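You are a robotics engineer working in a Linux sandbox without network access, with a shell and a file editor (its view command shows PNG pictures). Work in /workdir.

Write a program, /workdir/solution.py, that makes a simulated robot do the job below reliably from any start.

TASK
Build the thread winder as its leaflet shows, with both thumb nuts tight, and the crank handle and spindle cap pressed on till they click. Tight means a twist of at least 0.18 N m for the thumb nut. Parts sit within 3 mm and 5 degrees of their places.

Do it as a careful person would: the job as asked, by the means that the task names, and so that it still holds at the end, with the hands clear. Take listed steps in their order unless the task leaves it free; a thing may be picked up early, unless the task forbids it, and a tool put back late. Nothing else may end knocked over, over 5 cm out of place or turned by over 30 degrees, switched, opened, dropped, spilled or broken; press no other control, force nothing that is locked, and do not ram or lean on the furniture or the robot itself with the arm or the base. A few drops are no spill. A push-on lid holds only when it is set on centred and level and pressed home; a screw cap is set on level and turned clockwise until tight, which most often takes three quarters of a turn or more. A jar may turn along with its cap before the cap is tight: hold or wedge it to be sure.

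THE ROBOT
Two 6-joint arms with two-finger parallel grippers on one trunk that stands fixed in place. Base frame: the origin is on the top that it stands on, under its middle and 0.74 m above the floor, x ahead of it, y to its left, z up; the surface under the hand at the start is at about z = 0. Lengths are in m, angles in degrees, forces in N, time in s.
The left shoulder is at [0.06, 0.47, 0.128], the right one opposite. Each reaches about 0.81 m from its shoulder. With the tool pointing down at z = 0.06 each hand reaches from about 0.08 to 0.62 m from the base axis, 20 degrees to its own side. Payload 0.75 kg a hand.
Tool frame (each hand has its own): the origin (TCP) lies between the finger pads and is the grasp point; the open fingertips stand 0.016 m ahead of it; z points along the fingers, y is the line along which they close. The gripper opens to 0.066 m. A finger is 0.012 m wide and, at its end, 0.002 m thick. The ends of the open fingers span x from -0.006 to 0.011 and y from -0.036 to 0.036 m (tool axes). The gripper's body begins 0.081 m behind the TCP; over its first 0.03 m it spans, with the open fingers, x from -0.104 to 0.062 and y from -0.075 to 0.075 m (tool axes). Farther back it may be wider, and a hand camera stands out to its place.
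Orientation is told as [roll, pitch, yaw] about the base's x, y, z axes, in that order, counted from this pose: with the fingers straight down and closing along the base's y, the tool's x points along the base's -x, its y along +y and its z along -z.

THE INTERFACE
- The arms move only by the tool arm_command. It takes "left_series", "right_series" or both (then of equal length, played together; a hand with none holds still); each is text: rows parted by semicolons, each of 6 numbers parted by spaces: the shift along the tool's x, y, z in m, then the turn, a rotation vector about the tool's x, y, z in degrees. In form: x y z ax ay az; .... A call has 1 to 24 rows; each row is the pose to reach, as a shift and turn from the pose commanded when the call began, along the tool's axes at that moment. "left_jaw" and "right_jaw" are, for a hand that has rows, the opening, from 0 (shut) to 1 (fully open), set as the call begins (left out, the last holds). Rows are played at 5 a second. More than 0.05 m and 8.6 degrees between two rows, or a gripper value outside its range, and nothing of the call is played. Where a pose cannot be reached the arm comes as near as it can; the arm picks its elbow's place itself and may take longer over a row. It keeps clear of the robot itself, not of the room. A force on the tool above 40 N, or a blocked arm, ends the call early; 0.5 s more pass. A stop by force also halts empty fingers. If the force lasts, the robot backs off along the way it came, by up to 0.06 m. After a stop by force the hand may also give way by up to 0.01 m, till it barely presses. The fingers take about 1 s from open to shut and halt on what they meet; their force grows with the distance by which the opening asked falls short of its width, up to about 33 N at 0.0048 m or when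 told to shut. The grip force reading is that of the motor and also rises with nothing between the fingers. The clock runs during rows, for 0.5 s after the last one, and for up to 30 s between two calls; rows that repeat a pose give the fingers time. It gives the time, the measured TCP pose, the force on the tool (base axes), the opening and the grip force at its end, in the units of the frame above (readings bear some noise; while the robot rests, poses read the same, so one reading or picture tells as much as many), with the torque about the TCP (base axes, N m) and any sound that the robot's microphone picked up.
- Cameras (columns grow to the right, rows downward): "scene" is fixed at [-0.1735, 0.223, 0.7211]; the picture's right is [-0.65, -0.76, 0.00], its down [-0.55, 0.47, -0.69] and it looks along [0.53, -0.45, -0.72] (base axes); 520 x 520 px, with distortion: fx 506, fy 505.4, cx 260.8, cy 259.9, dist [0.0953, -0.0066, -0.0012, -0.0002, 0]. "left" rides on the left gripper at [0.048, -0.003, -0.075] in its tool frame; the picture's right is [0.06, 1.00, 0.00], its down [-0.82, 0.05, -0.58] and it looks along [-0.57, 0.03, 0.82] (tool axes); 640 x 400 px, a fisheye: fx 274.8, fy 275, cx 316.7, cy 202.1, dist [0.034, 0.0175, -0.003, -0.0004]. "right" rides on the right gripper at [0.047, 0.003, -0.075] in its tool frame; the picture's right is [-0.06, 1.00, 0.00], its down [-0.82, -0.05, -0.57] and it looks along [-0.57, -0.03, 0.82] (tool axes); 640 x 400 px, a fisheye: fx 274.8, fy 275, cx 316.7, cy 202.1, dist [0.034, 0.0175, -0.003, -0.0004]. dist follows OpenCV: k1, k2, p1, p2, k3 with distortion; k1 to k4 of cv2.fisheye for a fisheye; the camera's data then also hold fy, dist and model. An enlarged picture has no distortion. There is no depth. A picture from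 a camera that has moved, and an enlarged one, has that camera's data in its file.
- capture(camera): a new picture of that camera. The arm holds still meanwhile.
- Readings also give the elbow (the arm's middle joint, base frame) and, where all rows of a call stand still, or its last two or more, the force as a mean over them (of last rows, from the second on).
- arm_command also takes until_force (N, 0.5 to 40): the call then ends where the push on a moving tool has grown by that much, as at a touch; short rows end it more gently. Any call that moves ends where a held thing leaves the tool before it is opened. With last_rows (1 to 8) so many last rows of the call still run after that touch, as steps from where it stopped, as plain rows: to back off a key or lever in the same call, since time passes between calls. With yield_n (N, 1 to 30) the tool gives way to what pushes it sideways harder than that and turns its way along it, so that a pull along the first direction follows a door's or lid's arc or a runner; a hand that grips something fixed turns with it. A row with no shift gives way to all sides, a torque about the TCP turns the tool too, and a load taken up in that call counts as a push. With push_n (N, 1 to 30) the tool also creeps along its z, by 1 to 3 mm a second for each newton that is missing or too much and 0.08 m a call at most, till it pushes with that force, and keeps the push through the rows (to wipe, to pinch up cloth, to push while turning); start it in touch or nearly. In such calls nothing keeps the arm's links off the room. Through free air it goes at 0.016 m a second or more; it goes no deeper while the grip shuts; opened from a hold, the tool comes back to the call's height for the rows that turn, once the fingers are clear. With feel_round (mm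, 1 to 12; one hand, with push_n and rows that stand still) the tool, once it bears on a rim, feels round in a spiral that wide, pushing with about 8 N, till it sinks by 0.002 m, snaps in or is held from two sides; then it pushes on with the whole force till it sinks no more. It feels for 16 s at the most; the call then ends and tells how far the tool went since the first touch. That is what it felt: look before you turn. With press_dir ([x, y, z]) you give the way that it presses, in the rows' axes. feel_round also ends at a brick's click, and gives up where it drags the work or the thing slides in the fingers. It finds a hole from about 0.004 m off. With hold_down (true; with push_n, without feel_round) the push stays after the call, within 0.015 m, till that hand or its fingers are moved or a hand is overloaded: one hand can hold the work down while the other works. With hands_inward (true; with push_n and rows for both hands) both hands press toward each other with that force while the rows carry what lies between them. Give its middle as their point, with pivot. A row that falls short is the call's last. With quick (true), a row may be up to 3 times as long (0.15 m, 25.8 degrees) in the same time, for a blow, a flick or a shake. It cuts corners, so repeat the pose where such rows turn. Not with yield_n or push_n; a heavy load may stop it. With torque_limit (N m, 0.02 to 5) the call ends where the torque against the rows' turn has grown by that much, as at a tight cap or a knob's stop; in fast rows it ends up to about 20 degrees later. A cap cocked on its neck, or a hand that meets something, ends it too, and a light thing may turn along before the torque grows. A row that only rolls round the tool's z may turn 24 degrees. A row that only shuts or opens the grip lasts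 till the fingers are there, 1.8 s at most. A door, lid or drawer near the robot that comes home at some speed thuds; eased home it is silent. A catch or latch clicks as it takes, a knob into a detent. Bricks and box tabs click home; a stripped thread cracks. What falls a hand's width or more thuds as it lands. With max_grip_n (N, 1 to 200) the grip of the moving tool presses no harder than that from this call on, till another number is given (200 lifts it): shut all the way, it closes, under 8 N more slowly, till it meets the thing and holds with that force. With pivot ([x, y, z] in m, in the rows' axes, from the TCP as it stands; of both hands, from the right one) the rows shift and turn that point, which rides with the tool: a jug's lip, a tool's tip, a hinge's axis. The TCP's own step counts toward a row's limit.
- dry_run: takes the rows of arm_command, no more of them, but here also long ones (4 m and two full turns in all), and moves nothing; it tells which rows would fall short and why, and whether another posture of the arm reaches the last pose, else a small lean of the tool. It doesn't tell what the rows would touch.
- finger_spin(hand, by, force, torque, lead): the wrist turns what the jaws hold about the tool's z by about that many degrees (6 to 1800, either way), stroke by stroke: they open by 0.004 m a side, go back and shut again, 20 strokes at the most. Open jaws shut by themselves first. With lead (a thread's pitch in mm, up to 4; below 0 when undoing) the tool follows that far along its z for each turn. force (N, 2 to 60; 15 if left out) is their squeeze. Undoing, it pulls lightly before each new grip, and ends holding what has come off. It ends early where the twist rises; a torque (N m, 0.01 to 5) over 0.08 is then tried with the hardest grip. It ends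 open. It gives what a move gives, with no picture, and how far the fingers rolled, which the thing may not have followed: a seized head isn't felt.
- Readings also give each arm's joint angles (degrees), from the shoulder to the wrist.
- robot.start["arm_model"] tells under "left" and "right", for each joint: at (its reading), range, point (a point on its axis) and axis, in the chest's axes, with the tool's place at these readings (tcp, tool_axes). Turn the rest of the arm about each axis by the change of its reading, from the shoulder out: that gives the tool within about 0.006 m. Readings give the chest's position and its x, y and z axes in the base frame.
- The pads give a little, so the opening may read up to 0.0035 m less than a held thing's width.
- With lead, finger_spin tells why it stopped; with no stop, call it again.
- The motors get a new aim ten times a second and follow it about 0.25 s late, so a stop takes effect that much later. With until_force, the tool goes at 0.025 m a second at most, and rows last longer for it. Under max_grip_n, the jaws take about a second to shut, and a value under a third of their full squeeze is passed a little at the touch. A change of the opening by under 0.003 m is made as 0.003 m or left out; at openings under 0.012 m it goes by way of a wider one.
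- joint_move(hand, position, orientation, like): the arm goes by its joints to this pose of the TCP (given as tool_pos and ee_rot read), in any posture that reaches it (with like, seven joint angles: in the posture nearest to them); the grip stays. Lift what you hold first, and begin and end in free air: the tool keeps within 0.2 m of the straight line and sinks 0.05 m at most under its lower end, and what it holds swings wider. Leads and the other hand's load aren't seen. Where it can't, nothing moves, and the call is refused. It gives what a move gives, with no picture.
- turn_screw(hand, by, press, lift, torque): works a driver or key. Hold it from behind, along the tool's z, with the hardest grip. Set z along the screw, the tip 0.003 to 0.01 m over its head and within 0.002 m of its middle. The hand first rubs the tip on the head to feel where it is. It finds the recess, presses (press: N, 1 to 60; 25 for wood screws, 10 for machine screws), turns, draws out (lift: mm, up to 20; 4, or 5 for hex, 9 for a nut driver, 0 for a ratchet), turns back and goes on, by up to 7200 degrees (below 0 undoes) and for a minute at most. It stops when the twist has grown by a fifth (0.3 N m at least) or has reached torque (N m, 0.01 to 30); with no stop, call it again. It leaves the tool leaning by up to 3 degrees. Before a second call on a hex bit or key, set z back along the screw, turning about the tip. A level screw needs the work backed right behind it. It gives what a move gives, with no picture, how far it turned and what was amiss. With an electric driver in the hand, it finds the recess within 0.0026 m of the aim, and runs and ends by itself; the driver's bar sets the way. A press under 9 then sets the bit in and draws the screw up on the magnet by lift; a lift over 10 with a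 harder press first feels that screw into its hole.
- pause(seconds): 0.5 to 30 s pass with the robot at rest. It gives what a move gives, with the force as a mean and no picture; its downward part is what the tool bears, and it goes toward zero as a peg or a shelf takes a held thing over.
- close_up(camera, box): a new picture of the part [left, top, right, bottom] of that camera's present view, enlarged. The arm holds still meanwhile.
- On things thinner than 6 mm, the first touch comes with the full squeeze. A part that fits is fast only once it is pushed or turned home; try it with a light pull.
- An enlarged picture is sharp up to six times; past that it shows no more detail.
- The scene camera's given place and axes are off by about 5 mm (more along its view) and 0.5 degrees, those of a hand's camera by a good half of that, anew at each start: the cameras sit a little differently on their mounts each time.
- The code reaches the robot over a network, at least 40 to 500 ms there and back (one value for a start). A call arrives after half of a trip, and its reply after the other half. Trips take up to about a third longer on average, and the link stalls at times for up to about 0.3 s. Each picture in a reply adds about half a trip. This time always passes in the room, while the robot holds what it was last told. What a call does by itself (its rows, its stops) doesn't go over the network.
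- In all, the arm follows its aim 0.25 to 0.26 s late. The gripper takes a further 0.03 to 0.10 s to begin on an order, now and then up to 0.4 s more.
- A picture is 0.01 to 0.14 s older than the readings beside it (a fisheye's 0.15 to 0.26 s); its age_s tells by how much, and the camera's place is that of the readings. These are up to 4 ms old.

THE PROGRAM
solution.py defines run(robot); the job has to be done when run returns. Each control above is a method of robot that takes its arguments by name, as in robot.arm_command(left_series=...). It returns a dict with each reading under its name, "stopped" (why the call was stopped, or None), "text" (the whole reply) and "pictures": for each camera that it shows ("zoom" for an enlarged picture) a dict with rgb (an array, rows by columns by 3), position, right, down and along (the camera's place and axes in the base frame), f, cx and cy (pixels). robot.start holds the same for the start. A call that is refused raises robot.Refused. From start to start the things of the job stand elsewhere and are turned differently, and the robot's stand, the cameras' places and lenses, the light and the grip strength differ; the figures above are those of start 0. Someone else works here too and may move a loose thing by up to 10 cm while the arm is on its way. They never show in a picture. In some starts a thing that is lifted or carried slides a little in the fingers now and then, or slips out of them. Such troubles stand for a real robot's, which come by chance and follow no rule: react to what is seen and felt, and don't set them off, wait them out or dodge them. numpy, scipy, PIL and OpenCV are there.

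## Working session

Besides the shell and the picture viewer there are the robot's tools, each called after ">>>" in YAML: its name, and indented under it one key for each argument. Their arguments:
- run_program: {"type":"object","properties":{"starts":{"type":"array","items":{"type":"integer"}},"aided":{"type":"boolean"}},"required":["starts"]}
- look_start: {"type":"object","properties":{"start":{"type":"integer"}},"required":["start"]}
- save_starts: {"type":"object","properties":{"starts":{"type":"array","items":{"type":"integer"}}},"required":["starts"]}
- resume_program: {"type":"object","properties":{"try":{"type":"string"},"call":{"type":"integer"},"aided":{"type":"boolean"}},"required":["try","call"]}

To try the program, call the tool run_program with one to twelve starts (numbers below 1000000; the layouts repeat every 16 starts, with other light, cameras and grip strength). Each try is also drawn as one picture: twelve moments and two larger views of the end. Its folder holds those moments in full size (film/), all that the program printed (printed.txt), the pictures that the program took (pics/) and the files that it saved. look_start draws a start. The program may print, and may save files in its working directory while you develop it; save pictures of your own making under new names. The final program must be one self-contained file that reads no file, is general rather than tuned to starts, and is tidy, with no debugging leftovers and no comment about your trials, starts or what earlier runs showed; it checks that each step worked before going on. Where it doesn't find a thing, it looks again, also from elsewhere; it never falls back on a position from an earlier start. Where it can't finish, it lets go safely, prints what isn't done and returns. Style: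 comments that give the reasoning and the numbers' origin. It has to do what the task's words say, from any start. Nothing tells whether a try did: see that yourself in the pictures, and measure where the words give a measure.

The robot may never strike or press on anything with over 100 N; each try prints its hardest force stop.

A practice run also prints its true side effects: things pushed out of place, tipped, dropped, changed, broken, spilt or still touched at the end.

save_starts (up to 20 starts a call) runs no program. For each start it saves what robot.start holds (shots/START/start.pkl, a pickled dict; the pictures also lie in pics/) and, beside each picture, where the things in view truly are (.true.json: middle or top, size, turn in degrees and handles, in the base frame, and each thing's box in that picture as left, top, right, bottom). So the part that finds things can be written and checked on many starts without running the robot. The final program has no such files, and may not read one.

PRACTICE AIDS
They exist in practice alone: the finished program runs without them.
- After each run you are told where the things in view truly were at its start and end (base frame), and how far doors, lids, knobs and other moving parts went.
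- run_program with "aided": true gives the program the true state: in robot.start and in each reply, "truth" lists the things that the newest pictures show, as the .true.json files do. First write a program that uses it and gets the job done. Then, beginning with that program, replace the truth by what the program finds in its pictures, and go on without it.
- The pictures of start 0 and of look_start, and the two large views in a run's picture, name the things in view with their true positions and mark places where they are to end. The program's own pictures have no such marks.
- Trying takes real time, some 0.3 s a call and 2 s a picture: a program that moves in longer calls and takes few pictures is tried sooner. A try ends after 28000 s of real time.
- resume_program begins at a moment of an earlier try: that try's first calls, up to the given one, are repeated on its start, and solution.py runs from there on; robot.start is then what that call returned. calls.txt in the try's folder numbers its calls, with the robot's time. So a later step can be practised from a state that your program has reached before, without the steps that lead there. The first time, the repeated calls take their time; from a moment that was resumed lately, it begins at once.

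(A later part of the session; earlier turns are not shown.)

```bash
cd /workdir; ls; wc -l src/*; cat src/a_geometry.py src/b_shapes.py src/c_vision.py
```

```text
build.py
dev
mont.py
pics
runs
shots
show.sh
solution.py
src
start0
  118 src/a_geometry.py
  294 src/b_shapes.py
  162 src/c_vision.py
  136 src/d_finder.py
   93 src/e_arm.py
  182 src/f_hand.py
  174 src/g_plan.py
  631 src/h_build.py
   19 src/i_run.py
 1809 total
"""Builds the thread winder in the order of its leaflet.

The arm's readings are off by degrees, while the bores leave some tenths of a millimetre, so
everything is measured with the hand's camera: edge models of the base and of the parts are fitted
to its pictures. Views of the base calibrate the joints, each part is measured again in the fingers,
and only the last centimetres are driven by the readings.

Lengths are in mm and angles in radians, unless said otherwise; a pose is a 4 x 4 matrix. A part's
origin is the middle of its underside. Sizes were measured in enlarged pictures of the parts.
"""
import cv2
import numpy as np
from numpy.linalg import inv
from scipy.spatial import ConvexHull
from scipy.spatial.transform import Rotation

DEG = np.pi / 180
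UP = np.array([0.0, 0.0, 1.0])
DOWN = np.diag([-1.0, 1.0, -1.0])  # the tool's axes at zero roll, pitch and yaw


class Trouble(Exception):
    """A step that could not be done or confirmed."""


# ---------------------------------------------------------------- geometry

def frame(axes=np.eye(3), at=(0, 0, 0)):
    pose = np.eye(4)
    pose[:3, :3], pose[:3, 3] = axes, at
    return pose


def rot(vector):
    return cv2.Rodrigues(np.asarray(vector, float))[0]


def rotvec(axes):
    return Rotation.from_matrix(axes).as_rotvec()


def twist(vector):
    return frame(rot(vector[3:]), vector[:3])


def untwist(pose):
    return np.r_[pose[:3, 3], rotvec(pose[:3, :3])]


def flat(x=0.0, y=0.0, z=0.0, yaw=0.0):
    return frame(rot([0, 0, yaw]), (x, y, z))


def apply(pose, points):
    return np.asarray(points, float) @ pose[:3, :3].T + pose[:3, 3]


def unit(vectors):
    return vectors / np.maximum(np.linalg.norm(vectors, axis=-1, keepdims=True), 1e-12)


def norm(vector):
    return float(np.linalg.norm(vector))


def yaw_of(pose):
    return np.arctan2(pose[1, 0] - pose[0, 1], pose[0, 0] + pose[1, 1])


def tilt_of(pose):
    return np.arccos(np.clip(pose[2, 2], -1, 1))


def wrap(angle, period=2 * np.pi):
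    return (angle + period / 2) % period - period / 2


def nearest_rotation(matrix):
    u, _, vt = np.linalg.svd(matrix)
    return u @ vt


def ring(count, radius=1.0, z=0.0):
    angles = np.arange(count) * 2 * np.pi / count
    return np.c_[radius * np.cos(angles), radius * np.sin(angles), np.full(count, float(z))]


def corners(xs, ys, zs):
    return [(x, y, z) for x in xs for y in ys for z in zs]


def hull(points):
    """A convex solid, as rows (normal, offset) of its bounding planes."""
    planes = ConvexHull(np.asarray(points, float)).equations
    return planes[np.unique(planes.round(6), axis=0, return_index=True)[1]]


def drum(x, y, radius, z0, z1):
    """A standing cylinder as a twelve-sided solid of about the same section."""
    sides = ring(12)
    return np.r_[np.c_[sides, -sides @ [x, y, 0] - 0.985 * radius], [[0, 0, 1, -z1], [0, 0, -1, z0]]]


def moved(solid, pose):
    normals = solid[:, :3] @ pose[:3, :3].T
    return np.c_[normals, solid[:, 3] - normals @ pose[:3, 3]]


def hidden(points, eye, solid, margin):
    """Whether the sight lines from the points to the eye cross the solid, grown by the margin."""
    a = points @ solid[:, :3].T + solid[:, 3] - margin
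    b = solid[:, :3] @ eye + solid[:, 3] - margin
    cross = a / np.where(a == b, 1e-9, a - b)
    enter = np.where((a > 0) & (b <= 0), cross, 0).max(1)
    leave = np.where((a <= 0) & (b > 0), cross, 1).min(1)
    return ~((a > 0) & (b > 0)).any(1) & (enter < leave)


# ---------------------------------------------------------------- shapes

class Shape:
    """The edges that a thing shows, the solids that hide what is behind it, and its bulk.

    Edges are sharp creases, the outlines of turned walls and the outlines of rounded ribs. The bulk
    is a cloud of points with a radius each, which the gripper has to keep clear of.
    """

    def __init__(self):
        self.creases = np.zeros((0, 13))  # point, tangent, the two faces' normals, own solid
        self.ribs = np.zeros((0, 11))  # point on the axis, tangent, outward, radius, own solid
        self.walls = []  # x, y, lower radius and height, upper radius and height, own solid
        self.solids = []
        self.bulk = np.zeros((0, 4))

    def crease(self, points, tangents, face_a, face_b):
        columns = [np.broadcast_to(c, points.shape) for c in (points, tangents, face_a, face_b)]
        self.creases = np.r_[self.creases, np.c_[(*columns, np.full(len(points), len(self.solids)))]]
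        return self

    def line(self, a, b, face_a, face_b, count):
        a, b = np.array(a, float), np.array(b, float)
        return self.crease(np.linspace(a, b, 2 * count + 1)[1::2], unit(b - a), face_a, face_b)

    def rib(self, a, b, radius, outward, count):
        a, b = np.array(a, float), np.array(b, float)
        rest = np.r_[unit(b - a), unit(np.array(outward, float)), radius, len(self.solids)]
        self.ribs = np.r_[self.ribs, np.c_[np.linspace(a, b, 2 * count + 1)[1::2], np.tile(rest, (count, 1))]]
        return self

    def circle(self, radius, z, x=0.0, y=0.0, faces=((0, 1), (0, 1))):
        out = ring(24 if radius < 6.5 else 40)
        return self.crease(out * radius + (x, y, z), np.cross(UP, out), *[out * r + UP * h for r, h in faces])

    def lathe(self, profile, x=0.0, y=0.0, smooth=()):
        """A turned piece; its profile (radius, height) runs from the foot up and in over the top."""
        profile = np.array(profile, float)
        steps = unit(np.diff(profile, axis=0))
        faces = np.r_[[[0, -1]], np.c_[steps[:, 1], -steps[:, 0]], [[0, 1]]]
        for i, (radius, z) in enumerate(profile):
            if i not in smooth:
                self.circle(radius, z, x, y, faces[i:i + 2])
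        for a, b in zip(profile[:-1], profile[1:]):
            if b[1] - a[1] > 1.9:
                self.walls.append((x, y, *a, *b, len(self.solids)))
        return self.round_solid(profile[:, 0].max(), profile[0, 1], profile[-1, 1], x, y)

    def round_solid(self, radius, z0, z1, x=0.0, y=0.0):
        self.solids.append(drum(x, y, radius, z0, z1))
        for z in np.linspace(z1, z0, int((z1 - z0) / 7) + 2):
            if radius < 4.5:
                points = np.array([[x, y, z, radius]])
            else:
                count = int(radius * 0.9) + 6
                points = np.c_[ring(count, radius, z) + (x, y, 0), np.zeros(count)]
            self.bulk = np.r_[self.bulk, points]
        return self

    def box_solid(self, xs, ys, zs):
        self.solids.append(hull(corners(xs, ys, zs)))
        top = np.array(corners(*[np.linspace(a, b, int((b - a) / 7) + 2) for a, b in (xs, ys)], zs[1:]))
        # Inside the rim the points are sunk balls that touch each other, so that no fingertip fits between them.
        radii = 3.5 * (np.ptp(top, axis=0)[:2] / 2 - abs(top - top.mean(0))[:, :2] > 3.5).all(1)
        self.bulk = np.r_[self.bulk, np.c_[top - np.outer(radii, UP), radii]]
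        return self

    def rounded_box(self, xs, ys, zs, radius, pitch):
        (x0, x1), (y0, y1), (z0, z1) = [(a + radius, b - radius) for a, b in (xs, ys, zs)]
        for z, up in ((z0, -1), (z1, 1)):
            for side, x, y in ((-1, x0, y0), (1, x1, y1)):
                self.rib((x0, y, z), (x1, y, z), radius, (0, side, up), int((x1 - x0) / pitch))
                self.rib((x, y0, z), (x, y1, z), radius, (side, 0, up), int((y1 - y0) / pitch))
        return self.box_solid(*[(a + radius / 2, b - radius / 2) for a, b in (xs, ys, zs)])

    def bore(self, radius, z):
        """The mouth of a bore, with its 1 mm chamfer."""
        return self.circle(radius + 1, z).circle(radius, z - 1)

    def teeth(self, count):
        """The top outline of a 12 mm thick gear of module 3, with a tooth on the x axis."""
        pitch = 1.5 * count
        flank = np.array([(pitch - 3.75, 2.05, 12), (pitch, 1.73, 12), (pitch + 2.4, 0.62, 12)])
        tooth = np.r_[flank * (1, -1, 1), flank[::-1]]
        outline = np.concatenate([apply(flat(yaw=k * 2 * np.pi / count), tooth) for k in range(count)])
        for a, b in zip(outline, np.roll(outline, -1, 0)):
            self.line(a, b, UP, UP, 2 if norm(b - a) > 2.5 else 1)
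        self.round_solid(pitch + 2.4, 0, 11.9)
        self.solids[-1] = drum(0, 0, pitch, 0, 11.9)
        return self

    def edges(self, eye, others=()):
        """Points and tangents of the edges seen from the eye, past the other solids."""
        c, r = self.creases, self.ribs
        sight = unit(eye - c[:, :3])
        facing = np.maximum((sight * c[:, 6:9]).sum(1), (sight * c[:, 9:12]).sum(1)) > 0.03
        found = [c[facing][:, [0, 1, 2, 3, 4, 5, 12]]]
        aside = unit(np.cross(r[:, 3:6], eye - r[:, :3]))
        lean = (aside * r[:, 6:9]).sum(1)
        rims = r[:, :3] + aside * (np.sign(lean) * r[:, 9])[:, None]
        found.append(np.c_[rims, r[:, 3:6], r[:, 10]][abs(lean) > 0.7071])
        for x, y, r0, z0, r1, z1, own in self.walls:
            dx, dy = eye[0] - x, eye[1] - y
            cosine = (r0 + (r1 - r0) / (z1 - z0) * (eye[2] - z0)) / max(np.hypot(dx, dy), 1e-6)
            count = int(np.clip((z1 - z0) / 1.5, 3, 16))
            for side in (-1, 1) if abs(cosine) < 0.9 else ():
                angle = np.arctan2(dy, dx) + side * np.arccos(cosine)
                a, b = [np.array([x + k * np.cos(angle), y + k * np.sin(angle), z]) for k, z in ((r0, z0), (r1, z1))]
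                rest = np.tile(np.r_[unit(b - a), own], (count, 1))
                found.append(np.c_[np.linspace(a, b, 2 * count + 1)[1::2], rest])
        found = np.concatenate(found)
        for k, solid in enumerate(self.solids):
            found = found[(found[:, 6] == k) | ~hidden(found[:, :3], eye, solid, -0.1)]
        for solid in others:
            found = found[~hidden(found[:, :3], eye, solid, 0.8)]
        return found[:, :3], found[:, 3:6]


# The base's pins by the part that each takes: x, y, radius and height of the tip. Its plate's top is at 16.
PINS = {"stud A": (-137.1, 0.35, 2.94, 52.25), "stud B": (58.0, 0.35, 2.94, 52.25),
        "red gear": (-82.8, 0.35, 4.0, 32.0), "white gear": (-22.27, 0.35, 4.0, 32.0),
        "green gear": (20.18, 0.35, 4.0, 32.0), "thread guide": (90.65, -41.72, 3.0, 30.1),
        "tension disc": (132.85, -35.68, 3.0, 42.05), "spool": (125.2, 30.9, 4.03, 65.5)}


def base_shape():
    shape = Shape().rounded_box((-155, 155), (-59.85, 59.85), (7, 16), 1.5, 4.2)
    for name, (x, y, radius, top) in PINS.items():
        chamfer = 1.0
        if name.endswith("gear"):
            shape.lathe([(8.8, 16), (8.8, 17.8)], x, y)
            chamfer = 1.18
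        shape.lathe([(radius, 16), (radius, top - chamfer), (radius - chamfer, top)], x, y, smooth=[0])
    return shape


def bridge_shape():
    shape = Shape()
    for z, up in ((0, -UP), (7.8, UP)):
        for side in (-1, 1):
            shape.line((-109.5, 21 * side, z), (109.5, 21 * side, z), up, (0, side, 0), 60)
            shape.line((109.5 * side, -21, z), (109.5 * side, 21, z), up, (side, 0, 0), 16)
    for x, radius in ((-97.55, 3.55), (-43.25, 10.1), (59.75, 11.1), (97.55, 3.55)):
        shape.circle(radius, 7.8, x)
    return shape.box_solid((-109.5, 109.5), (-21, 21), (0, 7.8))


def rest_shape():
    """The H of sticks under the loose bridge, in the bridge's frame; it stays when that is taken."""
    shape = Shape().box_solid((-60, 60), (-6, 6), (-10, -2))
    return shape.box_solid((-78, -60), (-32, 32), (-10, 0)).box_solid((60, 78), (-32, 32), (-10, 0))


def nut_shape():
    """A twelve-sided wheel, 26 across its flats, on a boss."""
    shape = Shape().circle(3.85, 0, faces=[(0, -1)] * 2).lathe([(7.1, 0), (7.1, 4)], smooth=[1]).circle(3.2, 13)
    for k in range(12):
        turn, half = rot([0, 0, k * np.pi / 6]), np.tan(np.pi / 12)
        for r, z, a, b in ((12.4, 4, -UP, (0.7, 0, -0.7)), (13, 4.6, (0.7, 0, -0.7), (1, 0, 0)),
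                           (13, 12.4, (1, 0, 0), (0.7, 0, 0.7)), (12.4, 13, (0.7, 0, 0.7), UP)):
            shape.line(turn @ (r, -r * half, z), turn @ (r, r * half, z), turn @ a, turn @ b, 4)
    return shape.round_solid(13.2, 4, 13)


def guide_shape():
    """A brass foot with a wire, and on that a twelve-sided eye which faces along x."""
    shape = Shape().lathe([(8.9, 0), (8.9, 15.5), (8.9, 20.5), (5.95, 23.5)])
    shape.lathe([(1.95, 23.5), (1.95, 52.5)], smooth=[0, 1])
    middle, spokes = 61.25 * UP, ring(12)[:, ::-1]
    for u, v in zip(spokes, np.roll(spokes, 1, 0)):
        for outward in (u + v, -u - v, (1, 0, 0), (-1, 0, 0)):
            shape.rib(middle + 6.93 * u, middle + 6.93 * v, 1.9, outward, 4)
        shape.solids.append(hull([middle + (6.93 + r) * spoke + (x, 0, 0) for spoke in (u, v) for r, x, _ in ring(8, 1.75)]))
    shape.bulk = np.r_[shape.bulk, np.c_[middle + 6.93 * spokes, np.full(12, 2)]]
    return shape


def crank_shape():
    """The origin is under the hub; the arm and the knob lie toward -x."""
    shape = Shape().lathe([(12, 0), (12, 10.3), (12, 14.1), (10.8, 15.3)])
    shape.lathe([(6, 9), (9, 13.8), (9, 33.5), (6, 37.7)], -40.2, smooth=[2])
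    return shape.rounded_box((-46.2, -8), (-7, 7), (0, 8.9), 1.7, 2.0)


def tube_shape(radius, height, bore):
    profile = [(radius - 0.6, 0), (radius, 0.6), (radius, height - 0.6), (radius - 0.6, height)]
    return Shape().bore(bore, height).lathe(profile, smooth=[0])


def finger_shape(gap):
    """The fingers in the tool's frame: wedges whose tips lie off its axis, toward the camera."""
    shape = Shape()
    for side in (-1, 1):
        def corner(back, near, outer):
            return (10.5 + 0.196 * back if near else 0.5 - 0.363 * back,
                    side * (gap / 2 + (1.64 + 0.452 * back if outer else 0.102 * back)), 16 - back)
        inward = (0, -side, 0)
        shape.line(corner(0, 0, 0), corner(0, 1, 0), inward, UP, 14)
        shape.line(corner(0, 1, 0), corner(0, 1, 1), (1, 0, 0), UP, 3)
        shape.line(corner(1, 0, 0), corner(40, 0, 0), inward, (-1, 0, 0), 25)
        shape.line(corner(1, 1, 1), corner(35, 1, 1), (1, 0, 0.3), (0, side, 0), 25)
        shape.line(corner(1, 1, 0), corner(40, 1, 0), (1, 0, 0.3), inward, 12)
        shape.solids.append(hull([corner(b, n, o) for b in (0, 62) for n in (0, 1) for o in (0, 1)]))
        shape.solids.append(hull(corners((-25, 31), (side * (gap / 2 + 6), side * (gap / 2 + 32)), (-44, -81))))
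    return shape


def leaflet_shape():
    """An A3 card that stands on its long edge and leans back, toward +x, at 64 degrees."""
    shape, slope = Shape(), np.array([np.cos(64 * DEG), 0, np.sin(64 * DEG)])
    face, left = np.cross(slope, (0, 1, 0)), np.array([0, 210, 0])
    shape.line(-left, left, face, face, 60)
    for corner in (left, -left):
        shape.line(corner, corner + 90 * slope, face, face, 15)
    sheet = [k * left + s * slope for k in np.linspace(-1, 1, 36) for s in np.arange(0, 298, 11)]
    shape.bulk = np.c_[sheet, np.zeros(len(sheet))]
    shape.solids.append(hull([k * left + p for k in (-1, 1) for p in (0 * slope, 297 * slope, (260, 0, 0))]))
    return shape


class Grip:
    """A way to hold a part: its width there, and how high above its underside the fingertips end.

    across is the turn between the directions, from its y on, along which the fingers may close;
    x is where along the part they do so. A second-best way has a cost, in mm of room.
    """

    def __init__(self, width, tips, across=15, x=0.0, cost=0, play=18):
        self.width, self.tips, self.across, self.x, self.cost = width, tips, across, x, cost
        self.opening = min(width + play, 66)

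    def narrow(self):
        """For a part that is hemmed in: the fingers open less and, being wedges, go less deep."""
        return Grip(self.width, self.tips + 3, self.across, self.x, self.cost + 7, 5)


class Kind:
    """What is known of one kind of thing.

    patch: colour, height, half length and half width of its top face (a disc has no length).
    period: the turn, in degrees, after which it looks the same; 0 if it is round.
    lies: how high above the table it lies while it is loose.
    falls: for a part that tumbles when it slips out, how high its middle lies upright, on its side and on its head.
    """

    def __init__(self, name, shape, patch=None, period=0, *grips, count=1, lies=0, falls=()):
        self.name, self.shape, self.patch, self.period = name, shape, patch, period * DEG
        self.grips = [*grips, *[grip.narrow() for grip in grips]]
        self.count, self.lies, self.falls, self.height = count, lies, falls, shape.bulk[:, 2].max()

    def tipped(self, xy, quarters, heading):
        """Its pose on the table when it has tipped toward the heading by so many quarter turns."""
        return flat(*xy, self.falls[quarters], heading) @ frame(rot([0, quarters * np.pi / 2, 0])) @ flat(z=-self.falls[0])


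# Large and distinct things come first: once found, they explain what might be taken for a small one.
KINDS = {kind.name: kind for kind in (
    Kind("base", base_shape(), ("blue", 16, 155, 60), 360),
    Kind("leaflet", leaflet_shape(), ("pale", 0, 210, 0), 360),
    Kind("bridge", bridge_shape(), ("pale", 8, 109, 21), 360, Grip(42, 0.5, 180), lies=10),
    Kind("red gear", Shape().teeth(24).lathe([(9.45, 12), (9.45, 39.8), (8.25, 41)])
         .lathe([(6, 41), (6, 50.8), (4.8, 52)]), ("red", 12, 0, 36), 15, Grip(18.9, 22)),
    Kind("white gear", Shape().circle(4.3, 12).teeth(16), ("pale", 12, 0, 24), 22.5, Grip(52.8, 3, 22.5)),
    Kind("green gear", Shape().teeth(12).lathe([(10.45, 12), (10.45, 26)])
         .lathe([(6, 26), (6, 97.8), (4.8, 99)]), ("green", 12, 0, 18), 30, Grip(12, 33)),
    Kind("spool", Shape().lathe([(17, 4), (18.6, 6), (18.6, 87.8)], smooth=[0]).bore(4.35, 92)
         .lathe([(12.7, 87.8), (12.7, 92)]), ("yellow", 92, 0, 12.7), 0, Grip(37.2, 55)),
    Kind("core", tube_shape(13.4, 62, 6.3), ("yellow", 62, 0, 13.4), 0, Grip(26.8, 32)),
    Kind("crank", crank_shape(), ("black", 15, 0, 12), 360, Grip(24, 3, 180), Grip(18, 18, x=-40.2, cost=7)),
    Kind("cap", Shape().lathe([(10.95, 0), (10.95, 9), (10.95, 12), (8, 15)]), ("green", 12, 0, 11), 0, Grip(21.9, 3)),
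    Kind("thumb nut", nut_shape(), ("yellow", 13, 0, 13), 30, Grip(26, 3, 30), count=2, falls=(6.5, 13, 6.5)),
    Kind("thread guide", guide_shape(), ("yellow", 20, 0, 9), 180, Grip(17.8, 6), falls=(10, 8.9)),
    Kind("tension disc", Shape().bore(3.3, 9).lathe([(14.95, 0.9), (14.95, 8), (4.3, 9)], smooth=[2]),
         ("pale", 8, 0, 15), 0, Grip(29.9, 2), count=2),
    Kind("sleeve", tube_shape(7.95, 17.1, 3.25), ("black", 17, 0, 8), 0, Grip(15.9, 5), count=2),
    Kind("rest", rest_shape(), count=0))}


class Thing:
    def __init__(self, kind, pose, fitted=False):
        self.kind, self.pose, self.fitted = kind, pose, fitted

    @property
    def quarters(self):
        """By how many quarter turns it has tipped over."""
        return round(tilt_of(self.pose) / (np.pi / 2)) if self.kind.falls else 0

    def solids(self):
        return [moved(solid, self.pose) for solid in self.kind.shape.solids]

    def bulk(self):
        return np.c_[apply(self.pose, self.kind.shape.bulk[:, :3]), self.kind.shape.bulk[:, 3]]


# ---------------------------------------------------------------- fitting shapes to pictures

class View:
    """A picture (the fisheye's own or an enlarged, undistorted part) and the pose of its camera."""

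    def __init__(self, picture):
        self.rgb = picture["rgb"]
        self.fisheye = picture["dist"] if picture.get("model") == "fisheye" else None
        self.focal = np.array([picture["f"], picture.get("fy", picture["f"])])
        # Laid over an enlarged picture, the fisheye's own lies 0.37 pixels up and to the left.
        self.centre = np.array([picture["cx"], picture["cy"]]) - (0 if self.fisheye is None else 0.37)
        self.size = np.array(self.rgb.shape[1::-1])
        axes = nearest_rotation(np.c_[picture["right"], picture["down"], picture["along"]])
        self.pose = frame(axes, 1000 * np.array(picture["position"]))
        self.fingers, self.cache = [], {}  # the solids of the fingers as they stood

    def pixels(self, points):
        """Where points in the camera's frame show."""
        if self.fisheye is None:
            return points[..., :2] / np.maximum(points[..., 2:], 1) * self.focal + self.centre
        radius = np.hypot(points[..., 0], points[..., 1]) + 1e-9
        angle = np.arctan2(radius, points[..., 2])
        bent = angle * np.polyval([*self.fisheye[::-1], 1], angle * angle)
        return points[..., :2] * (bent / radius)[..., None] * self.focal + self.centre

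    def project(self, points):
        return self.pixels(apply(inv(self.pose), points))

    def shows(self, pixels):
        inside = ((pixels > 3) & (pixels < self.size - 4)).all(-1)
        if self.fisheye is not None:  # the picture is black outside the lens's circle
            inside &= np.linalg.norm((pixels - self.centre) / self.focal, axis=-1) < 1.1
        return inside

    def smooth(self, sigma):
        """The square root evens out the contrast of dark and bright edges."""
        if sigma not in self.cache:
            self.cache[sigma] = cv2.GaussianBlur(22 * np.sqrt(self.rgb.astype(np.float32) + 12), (0, 0), sigma)
        return self.cache[sigma]

    def grain(self, sigma):
        """Direction (as a doubled angle) and presence of edges, spread over sigma pixels."""
        if ("grain", sigma) not in self.cache:
            image = self.smooth(0.8 if sigma < 2 else 1.2)
            gx, gy = cv2.Sobel(image, -1, 1, 0, scale=1 / 8), cv2.Sobel(image, -1, 0, 1, scale=1 / 8)
            xx, yy, xy = [np.einsum("ijk,ijk->ij", a, b) for a, b in ((gx, gx), (gy, gy), (gx, gy))]
            field = np.dstack([xx - yy, 2 * xy, xx + yy]) / (xx + yy + 30)[..., None]
            self.cache["grain", sigma] = cv2.GaussianBlur(field, (0, 0), sigma) * sigma ** 0.7
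        return self.cache["grain", sigma]


def sample(image, pixels):
    return cv2.remap(image, pixels.astype(np.float32), None, cv2.INTER_LINEAR, borderMode=cv2.BORDER_REPLICATE)


def outline(view, shape, pose, others):
    """The shape's visible edge points, with their pixels and their normals in the picture."""
    back, seen = inv(pose), inv(view.pose) @ pose
    points, tangents = shape.edges(apply(back, view.pose[:3, 3]), [moved(s, back) for s in (*others, *view.fingers)])
    ahead = apply(seen, points)
    pixels = view.pixels(ahead)
    along = unit(view.pixels(apply(seen, points + 0.1 * tangents)) - pixels)
    keep = view.shows(pixels) & (ahead[:, 2] > 5)
    return points[keep], pixels[keep], np.c_[along[keep, 1], -along[keep, 0]]


def sensitivity(view, pose, points, normals):
    """How far each edge point moves across its edge for a small twist of the shape."""
    seen = inv(view.pose) @ pose
    pixels = view.pixels(apply(seen, points))
    steps = [0.01 * axis for axis in np.eye(3)] + [1e-4 * np.cross(axis, points) for axis in np.eye(3)]
    shifts = [((view.pixels(apply(seen, points + step)) - pixels) * normals).sum(1) for step in steps]
    return np.transpose(shifts) / np.repeat([0.01, 1e-4], 3)


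def nearest_edges(view, pixels, normals, reach):
    """Offset and clearness (0 to 1) of the best edge within reach of each point, along its normal."""
    offsets = np.arange(-reach - 1, reach + 1.01, 0.5)
    probes = pixels[:, None] + offsets[:, None] * normals[:, None]
    along = np.c_[-normals[:, 1], normals[:, 0]][:, None]
    profile = sum(sample(view.smooth(0.7), probes + k * along) for k in (-1.2, 0, 1.2)) / 3
    slope = np.linalg.norm(profile[:, 2:] - profile[:, :-2], axis=-1)
    before, here, after = slope[:, :-2], slope[:, 1:-1], slope[:, 2:]
    clear = np.where((here >= before) & (here > after) & (here > 2), here / (here + 8), 0)
    best = np.arange(len(pixels)), (clear * np.exp(-2 * (offsets[2:-2] / reach) ** 2)).argmax(1)
    bend = np.minimum(before[best] - 2 * here[best] + after[best], -1e-6)
    return np.where(clear[best] > 0, offsets[2:-2][best[1]] + (before[best] - after[best]) / bend / 4, 0), clear[best]


class Fit:
    """A pose, the share of the expected edges that was found there, and how well they fix it."""

    def __init__(self, pose, share=0.0, information=np.zeros((6, 6)), count=0):
        self.pose, self.share, self.information, self.count = pose, share, information, count


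def spread(shift, tilt=0.0, yaw=0.0, height=None):
    """Standard deviations for a pose, from mm and degrees."""
    return np.maximum([shift, shift, shift if height is None else height, tilt * DEG, tilt * DEG, yaw * DEG], 1e-5)


def refine(shape, pose, views, doubt, others=(), prior=None, reaches=(6, 4, 2.5, 2)):
    """Robust least squares of the distances to the nearest edges, with the prior pose as a soft tie."""
    prior = pose if prior is None else prior
    for reach in reaches:
        rows = []
        for view in views:
            points, pixels, normals = outline(view, shape, pose, others)
            if len(points):
                rows.append(np.c_[sensitivity(view, pose, points, normals),
                                  np.transpose(nearest_edges(view, pixels, normals, reach))])
        if not rows:
            return Fit(pose)
        rows = np.concatenate(rows)
        moves, offsets, clear = rows[:, :6], rows[:, 6], rows[:, 7]
        pull, step = untwist(inv(prior) @ pose) / doubt ** 2, np.zeros(6)
        for _ in range(5):
            weights = clear / (1 + (4 * (offsets - moves @ step) / reach) ** 2) / (reach / 2) ** 2
            information = moves.T @ (moves * weights[:, None])
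            step = np.linalg.solve(information + np.diag(doubt ** -2), moves.T @ (weights * offsets) - pull)
        pose = pose @ twist(step)
    return Fit(pose, np.mean((abs(offsets - moves @ step) < 0.8) & (clear > 0.25)), information, len(rows))


def search(shape, pose, views, doubt, others=(), seed=0):
    """A random search, from blurred to sharp, for the pose whose edges lie best on the pictures'."""
    random = np.random.default_rng(seed)
    seen, speed = [], np.full(6, 1e-9)
    for view in views:
        points, _, normals = outline(view, shape, pose, others)
        some = random.permutation(len(points))[:200]
        if len(some) > 8:
            n = normals[some]
            seen.append((view, points[some], np.c_[n[:, 0] ** 2 - n[:, 1] ** 2, 2 * n.prod(1), np.full(len(n), 0.3)]))
            speed = np.maximum(speed, np.sqrt((sensitivity(view, pose, points[some], n) ** 2).mean(0)))
    if not seen:
        return pose
    trials = np.r_[np.zeros((1, 6)), random.normal(size=(1200, 6)) * doubt]
    for blur in [b for b in (12, 6, 3) if b < norm(speed * doubt) / 3] + [1.5]:
        for narrowing in (0.8, 0.4):
            turns, scores = Rotation.from_rotvec(trials[:, 3:]).as_matrix(), 0
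            for view, points, wanted in seen:
                there = inv(view.pose) @ pose
                ahead = points @ (there[:3, :3] @ turns).transpose(0, 2, 1) + apply(there, trials[:, :3])[:, None]
                scores = scores + np.einsum("ijk,jk->i", sample(view.grain(blur), view.pixels(ahead)), wanted)
            best = trials[np.argsort(-scores * np.exp(-0.02 * ((trials / doubt) ** 2).sum(1)))[:30]]
            step = np.minimum(blur * narrowing / speed, 0.4 * doubt)
            trials = np.r_[best, np.repeat(best, 12, 0) + random.normal(size=(360, 6)) * step]
    return pose @ twist(best[0])


def locate(shape, pose, views, doubt, others=(), enough=0.7, tries=2):
    """The best fit near the pose; further searches only while too few of the edges match."""
    best = Fit(pose)
    for seed in range(tries):
        fit = refine(shape, search(shape, pose, views, doubt, others, seed), views, doubt, others, pose)
        best = max(best, fit, key=lambda f: f.share)
        if best.share >= enough:
            break
    return best
```

```bash
cd /workdir; cat src/d_finder.py src/e_arm.py
```

```text
# ---------------------------------------------------------------- finding things

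CELL = 2.0  # of the top view in which colour patches are sought
TABLE = np.dstack(np.meshgrid(np.arange(-20, 640, CELL), np.arange(-720, 260, CELL), indexing="ij"))
# Farther from the right shoulder nothing can be grasped; what lies there belongs to other work.
IN_REACH = np.linalg.norm(TABLE - (60, -470), axis=2) < 745


def colours(view):
    """Masks (1 or -1) by colour, from the logarithms of red and blue over green, counted from the table's wood.

    So counted, grey things have about (-0.15, 0.2) and yellow ones a sum under -0.3. In full sun, white
    clips in all three channels and yellow in two; the wood in one at most. Under "any" stands the tint.
    """
    if "colours" not in view.cache:
        light = np.log(cv2.GaussianBlur(view.rgb.astype(np.float32), (0, 0), 0.7) + 8)
        tint = np.dstack([light[..., 0] - light[..., 1], light[..., 2] - light[..., 1], light.mean(2)])
        wood = tint[(abs(tint - (0.15, -0.25, 5)) < (0.14, 0.15, 1)).all(2)]
        red, blue, bright = np.moveaxis(tint - (np.median(wood, axis=0) if len(wood) else (0.11, -0.19, 5)), 2, 0)
        grey = (red - blue < -0.22) & (abs(red + blue - 0.05) < 0.15)
        yellow = (red + blue < -0.2) & (red - blue > -0.1) | (view.rgb[..., :2].min(2) > 246)
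        masks = {"blue": (red < -0.24) & (blue > 0.22), "red": (red > 0.3) & (blue > 0.05),
                 "green": (red < -0.35) & (blue < 0.05), "yellow": yellow,
                 "pale": grey & (bright > -0.15) | (view.rgb.min(2) > 235), "black": grey & (bright < -0.4)}
        view.cache["colours"] = {name: np.float32(2 * mask - 1) for name, mask in masks.items()}
        view.cache["colours"]["any"] = np.float32(np.dstack([red, blue, bright / 2]))
    return view.cache["colours"]


def top_view(views, colour, height):
    """The colour's mask in the plane at that height, from above; 0 where no view shows it."""
    plane, total, weights = np.dstack([TABLE, np.full(TABLE.shape[:2], height)]), 0, 1e-3
    for view in views:
        if "free" not in view.cache:
            coarse = np.dstack(np.meshgrid(*[np.arange(0, n, 4) + 1.5 for n in view.size])).reshape(-1, 2)
            far = apply(view.pose, 150 * unit(np.c_[(coarse - view.centre) / view.focal, np.ones(len(coarse))]))
            free = ~np.any([hidden(far, view.pose[:3, 3], solid, 1.0) for solid in view.fingers], axis=0)
            view.cache["free"] = cv2.resize(free.reshape(view.size[1] // 4, -1).astype(np.float32), tuple(view.size))
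        pixels = view.project(plane)
        # A steep view counts more: less is hidden in it.
        weight = sample(view.cache["free"], pixels) * view.shows(pixels) * unit(view.pose[:3, 3] - plane)[..., 2] ** 6
        total = total + weight[..., None] * np.atleast_3d(sample(colours(view)[colour], pixels))
        weights = weights + weight[..., None]
    return total / weights


def patches(kind, views, least=0.35, any_colour=False):
    """Poses where the views show a patch like the kind's top face, with another colour round it; best first.

    A patch of any colour scores by how much of the tint's spread lies between its face and its rim.
    """
    colour, height, length, width = kind.patch
    plane = top_view(views, "any" if any_colour else colour, height + kind.lies)
    extent = int((np.hypot(length, width) + 10) / CELL)
    grid = CELL * np.dstack(np.meshgrid(*[np.arange(-extent, extent + 1)] * 2, indexing="ij"))
    yaws = np.arange(0, np.pi, min(0.12, 7 / length)) if length else [0.0]
    if width == 0:  # the leaflet faces the robot, so its foot runs across
        yaws = np.pi / 2 + np.arange(-0.5, 0.5, 0.025)

    def mean(image, *areas):
        kernel = sum(sign * area / area.sum() for sign, area in areas) / 2
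        return np.atleast_3d(cv2.filter2D(image, -1, kernel, borderType=cv2.BORDER_CONSTANT))

    scores = []
    for yaw in yaws:
        along, aside = np.moveaxis(grid @ rot([0, 0, yaw])[:2, :2], 2, 0)
        out = np.maximum(abs(along) - length, abs(aside) - width) if length else np.hypot(along, aside) - width
        face, rim = out < -0.5, (out > 2) & (out < 8)
        if width == 0:
            face, rim = [(abs(along) < length) & (abs(aside - middle) < 5) for middle in (-5, 7)]
        step = mean(plane, (1, face), (-1, rim))
        if any_colour:
            variance = mean(plane ** 2, (1, face), (1, rim)) - mean(plane, (1, face), (1, rim)) ** 2
            step = step ** 2 / (variance.sum(2, keepdims=True) + 0.003)
        scores.append(step.sum(2))
    turn, score = np.argmax(scores, axis=0), np.max(scores, axis=0)
    peaks = np.argwhere(IN_REACH & (score > least) & (score == cv2.dilate(score, np.ones((9, 9)))))
    found = [(score[i, j], flat(*TABLE[i, j], kind.lies, yaws[turn[i, j]] - (np.pi / 2 if width == 0 else 0)))
             for i, j in peaks]
    return sorted(found, key=lambda f: -f[0])


def identify(kind, pose, views, others=(), shift=2.5, tilt=0.3):
    """Fits the kind near a patch; the patch tells nothing of a turn, or only of half a turn."""
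    long = kind.patch[2] > 0
    if long:
        turns, yaw = [0] if kind.name == "leaflet" else [0, np.pi], 3
    else:
        # The guide's thin eye draws a fit in only from close by.
        count = int(np.ceil(kind.period / (15 if kind.name == "thread guide" else 45) / DEG - 0.01)) or 1
        turns, yaw = np.arange(count) * kind.period / count, kind.period / count / DEG / 2
    doubt = spread(2 * shift if long else shift, tilt, yaw, 0.6 * shift + 0.4 * kind.lies)
    fits = [locate(kind.shape, pose @ flat(yaw=turn), views, doubt, others, tries=1 + long) for turn in turns]
    return max(fits, key=lambda fit: fit.share)


def any_way_up(kind, xy, views, others):
    """Fits a part that may have tumbled; on its side, the way it points is found before its roll.

    A nut on its head shows all the edges of an upright one and its boss besides, so their number counts too.
    """
    doubt = np.array([1.5, 4, 4, 10 * DEG, DEG, DEG])  # lying so, its x axis points down
    sides = [locate(kind.shape, kind.tipped(xy, 1, heading * DEG), views, doubt, others, tries=1) for heading in range(0, 360, 20)]
    poses = [max(sides, key=lambda fit: fit.share).pose] + [kind.tipped(xy, q, 0) for q in range(0, len(kind.falls), 2)]
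    fits = [identify(kind, pose, views, others, 3, 1) for pose in poses]
    log("    postures", np.array([fit.share for fit in fits]), [fit.count for fit in fits])  # dev
    return max(fits, key=lambda fit: fit.share ** 2 * fit.count)


def recognise(views, things, misses, fallen, any_colour=False):
    """The things, and with them what the views show of each kind that is still missing.

    A patch's score and the share of matching edges sum to 1.3 to 1.9 for a part, and seldom to
    more than 1.2 for what only looks like it. Without the colour's help, nearly all rests on the edges.
    The misses are places where a closer look did not find what was expected; others go before them.
    The fallen kinds need not be upright.
    """
    things, (tries, share, total) = list(things), (9, 0.65, 1.05) if any_colour else (4, 0.47, 1.2)
    for kind in KINDS.values():
        wanted, found = kind.count - sum(thing.kind is kind for thing in things), []
        solids = [solid for thing in things for solid in thing.solids()]
        free = [(score, pose) for score, pose in (patches(kind, views, 0.35, any_colour) if wanted > 0 else ())
                if not any(hidden(pose[None, :3, 3] + UP, pose[:3, 3] + 300 * UP, solid, 0)[0] for solid in solids)]
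        for score, pose in free[:wanted + tries]:
            fit = any_way_up(kind, pose[:2, 3], views, solids) if kind in fallen else identify(kind, pose, views, solids)
            log("    candidate", kind.name, "%.2f %.2f n %d" % (score, fit.share, fit.count), fit.pose[:3, 3])  # dev
            fresh = all(norm((fit.pose - other)[:2, 3]) > kind.patch[3] for _, other in found)
            if fresh and fit.share > share and fit.count > 40 and score + fit.share > total:
                missed = sum(miss.kind is kind and norm((fit.pose - miss.pose)[:2, 3]) < 10 for miss in misses)
                found.append((fit.share + score * (not any_colour) - 0.5 * missed, fit.pose))
            if sum(merit > 1.5 for merit, _ in found) >= wanted:
                break
        things += [Thing(kind, pose) for _, pose in sorted(found, key=lambda f: -f[0])[:wanted]]
    return things


# ---------------------------------------------------------------- the arm

JOINTS = [0, 1, 3, 4, 5, 6]  # the third of the seven readings is no joint


class Kinematics:
    """The arm's joints as the start's model gives them."""

    def __init__(self, start, side):
        model, chest = start["arm_model"][side], 1000 * np.array(start["chest position"])
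        self.zero = DEG * np.array(model["at"])[JOINTS]
        self.limits = DEG * np.array(model["range"])[JOINTS].T
        self.axes = unit(np.array(model["axis"])[JOINTS])
        self.points = 1000 * np.array(model["point"])[JOINTS] + chest
        self.tool = frame(nearest_rotation(np.transpose(model["tool_axes"])), 1000 * np.array(model["tcp"]) + chest)

    def forward(self, joints):
        """The tool's pose and its Jacobian."""
        turn, shift, axes, points = np.eye(3), np.zeros(3), [], []
        for axis, point, angle in zip(self.axes, self.points, joints - self.zero):
            axes.append(turn @ axis)
            points.append(turn @ point + shift)
            turn = turn @ rot(axis * angle)
            shift = points[-1] - turn @ point
        pose = frame(turn, shift) @ self.tool
        return pose, np.c_[np.cross(axes, pose[:3, 3] - points), axes].T

    def solve(self, goal, joints):
        """The joint angles near the given ones that reach the goal, or None."""
        for _ in range(30):
            pose, jacobian = self.forward(joints)
            error = np.r_[goal[:3, 3] - pose[:3, 3], rotvec(goal[:3, :3] @ pose[:3, :3].T)]
            if norm(error[:3]) < 0.002 and norm(error[3:]) < 1e-5:
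                return joints
            step = np.linalg.solve(jacobian, error)
            joints = joints + step / max(1, abs(step).max() / 0.4)
        return None


class Calibration:
    """Joint offsets and the camera's mount, fitted so that all views of the base agree.

    The readings are off by degrees, but nearly all of that is one fixed offset in each joint.
    """

    def __init__(self, kinematics, mount):
        self.kinematics, self.offsets = kinematics, np.zeros(6)
        self.mount = self.finger_mount = mount
        self.bases, self.sightings = [], []

    def add(self, joints, camera, fit):
        """Takes in the base as fitted from this camera pose."""
        seen = inv(fit.pose) @ camera
        # Neighbouring edge points err alike, hence the factor; 0.3 mm and 0.08 degrees is the arm's play.
        lever = carried(fit.pose, camera)
        doubt = 8 * lever @ inv(fit.information + np.diag(spread(30, 10, 10) ** -2)) @ lever.T
        weight = inv(doubt + np.diag(spread(0.3, 0.08, 0.08) ** 2))
        self.sightings.append((joints, seen, weight, len(self.bases) - 1))
        for _ in range(4):
            self.improve()

    def improve(self):
        # Ties to what is known beforehand: small offsets, the mount as seen at the fingers, and
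        # a base that lies flat on the table.
        doubts = np.concatenate([np.full(6, 3 * DEG), spread(0.5, 0.3, 0.3)] + [spread(1e3, 0.05, 1e3, 0.5)] * len(self.bases))
        known = [self.offsets, untwist(inv(self.finger_mount) @ self.mount)]
        known += [untwist(inv(flat(b[0, 3], b[1, 3], 0, yaw_of(b))) @ b) for b in self.bases]
        normal, pull = np.diag(doubts ** -2), -np.concatenate(known) / doubts ** 2
        for joints, seen, weight, index in self.sightings:
            tool, jacobian = self.kinematics.forward(joints + self.offsets)
            camera, base = tool @ self.mount, self.bases[index]
            error = untwist(inv(camera) @ base @ seen)
            effect = np.zeros((6, len(doubts)))
            effect[:, :6] = carried(frame(at=tool[:3, 3]), camera) @ jacobian
            effect[:, 6:12] = np.eye(6)
            effect[:, 12 + 6 * index:18 + 6 * index] = -carried(base, camera)
            trust = weight / (1 + error @ weight @ error / 20)
            normal += effect.T @ trust @ effect
            pull += effect.T @ trust @ error
        step = np.linalg.solve(normal, pull).reshape(-1, 6)
        self.offsets = self.offsets + step[0]
        self.mount = self.mount @ twist(step[1])
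        self.bases = [base @ twist(change) for base, change in zip(self.bases, step[2:])]


def carried(source, target):
    """Turns a small twist of one frame into that of another frame which is fixed to it."""
    between = inv(target) @ source
    matrix = np.kron(np.eye(2), between[:3, :3])
    matrix[:3, 3:] = np.cross(between[:3, 3], between[:3, :3].T).T
    return matrix
```

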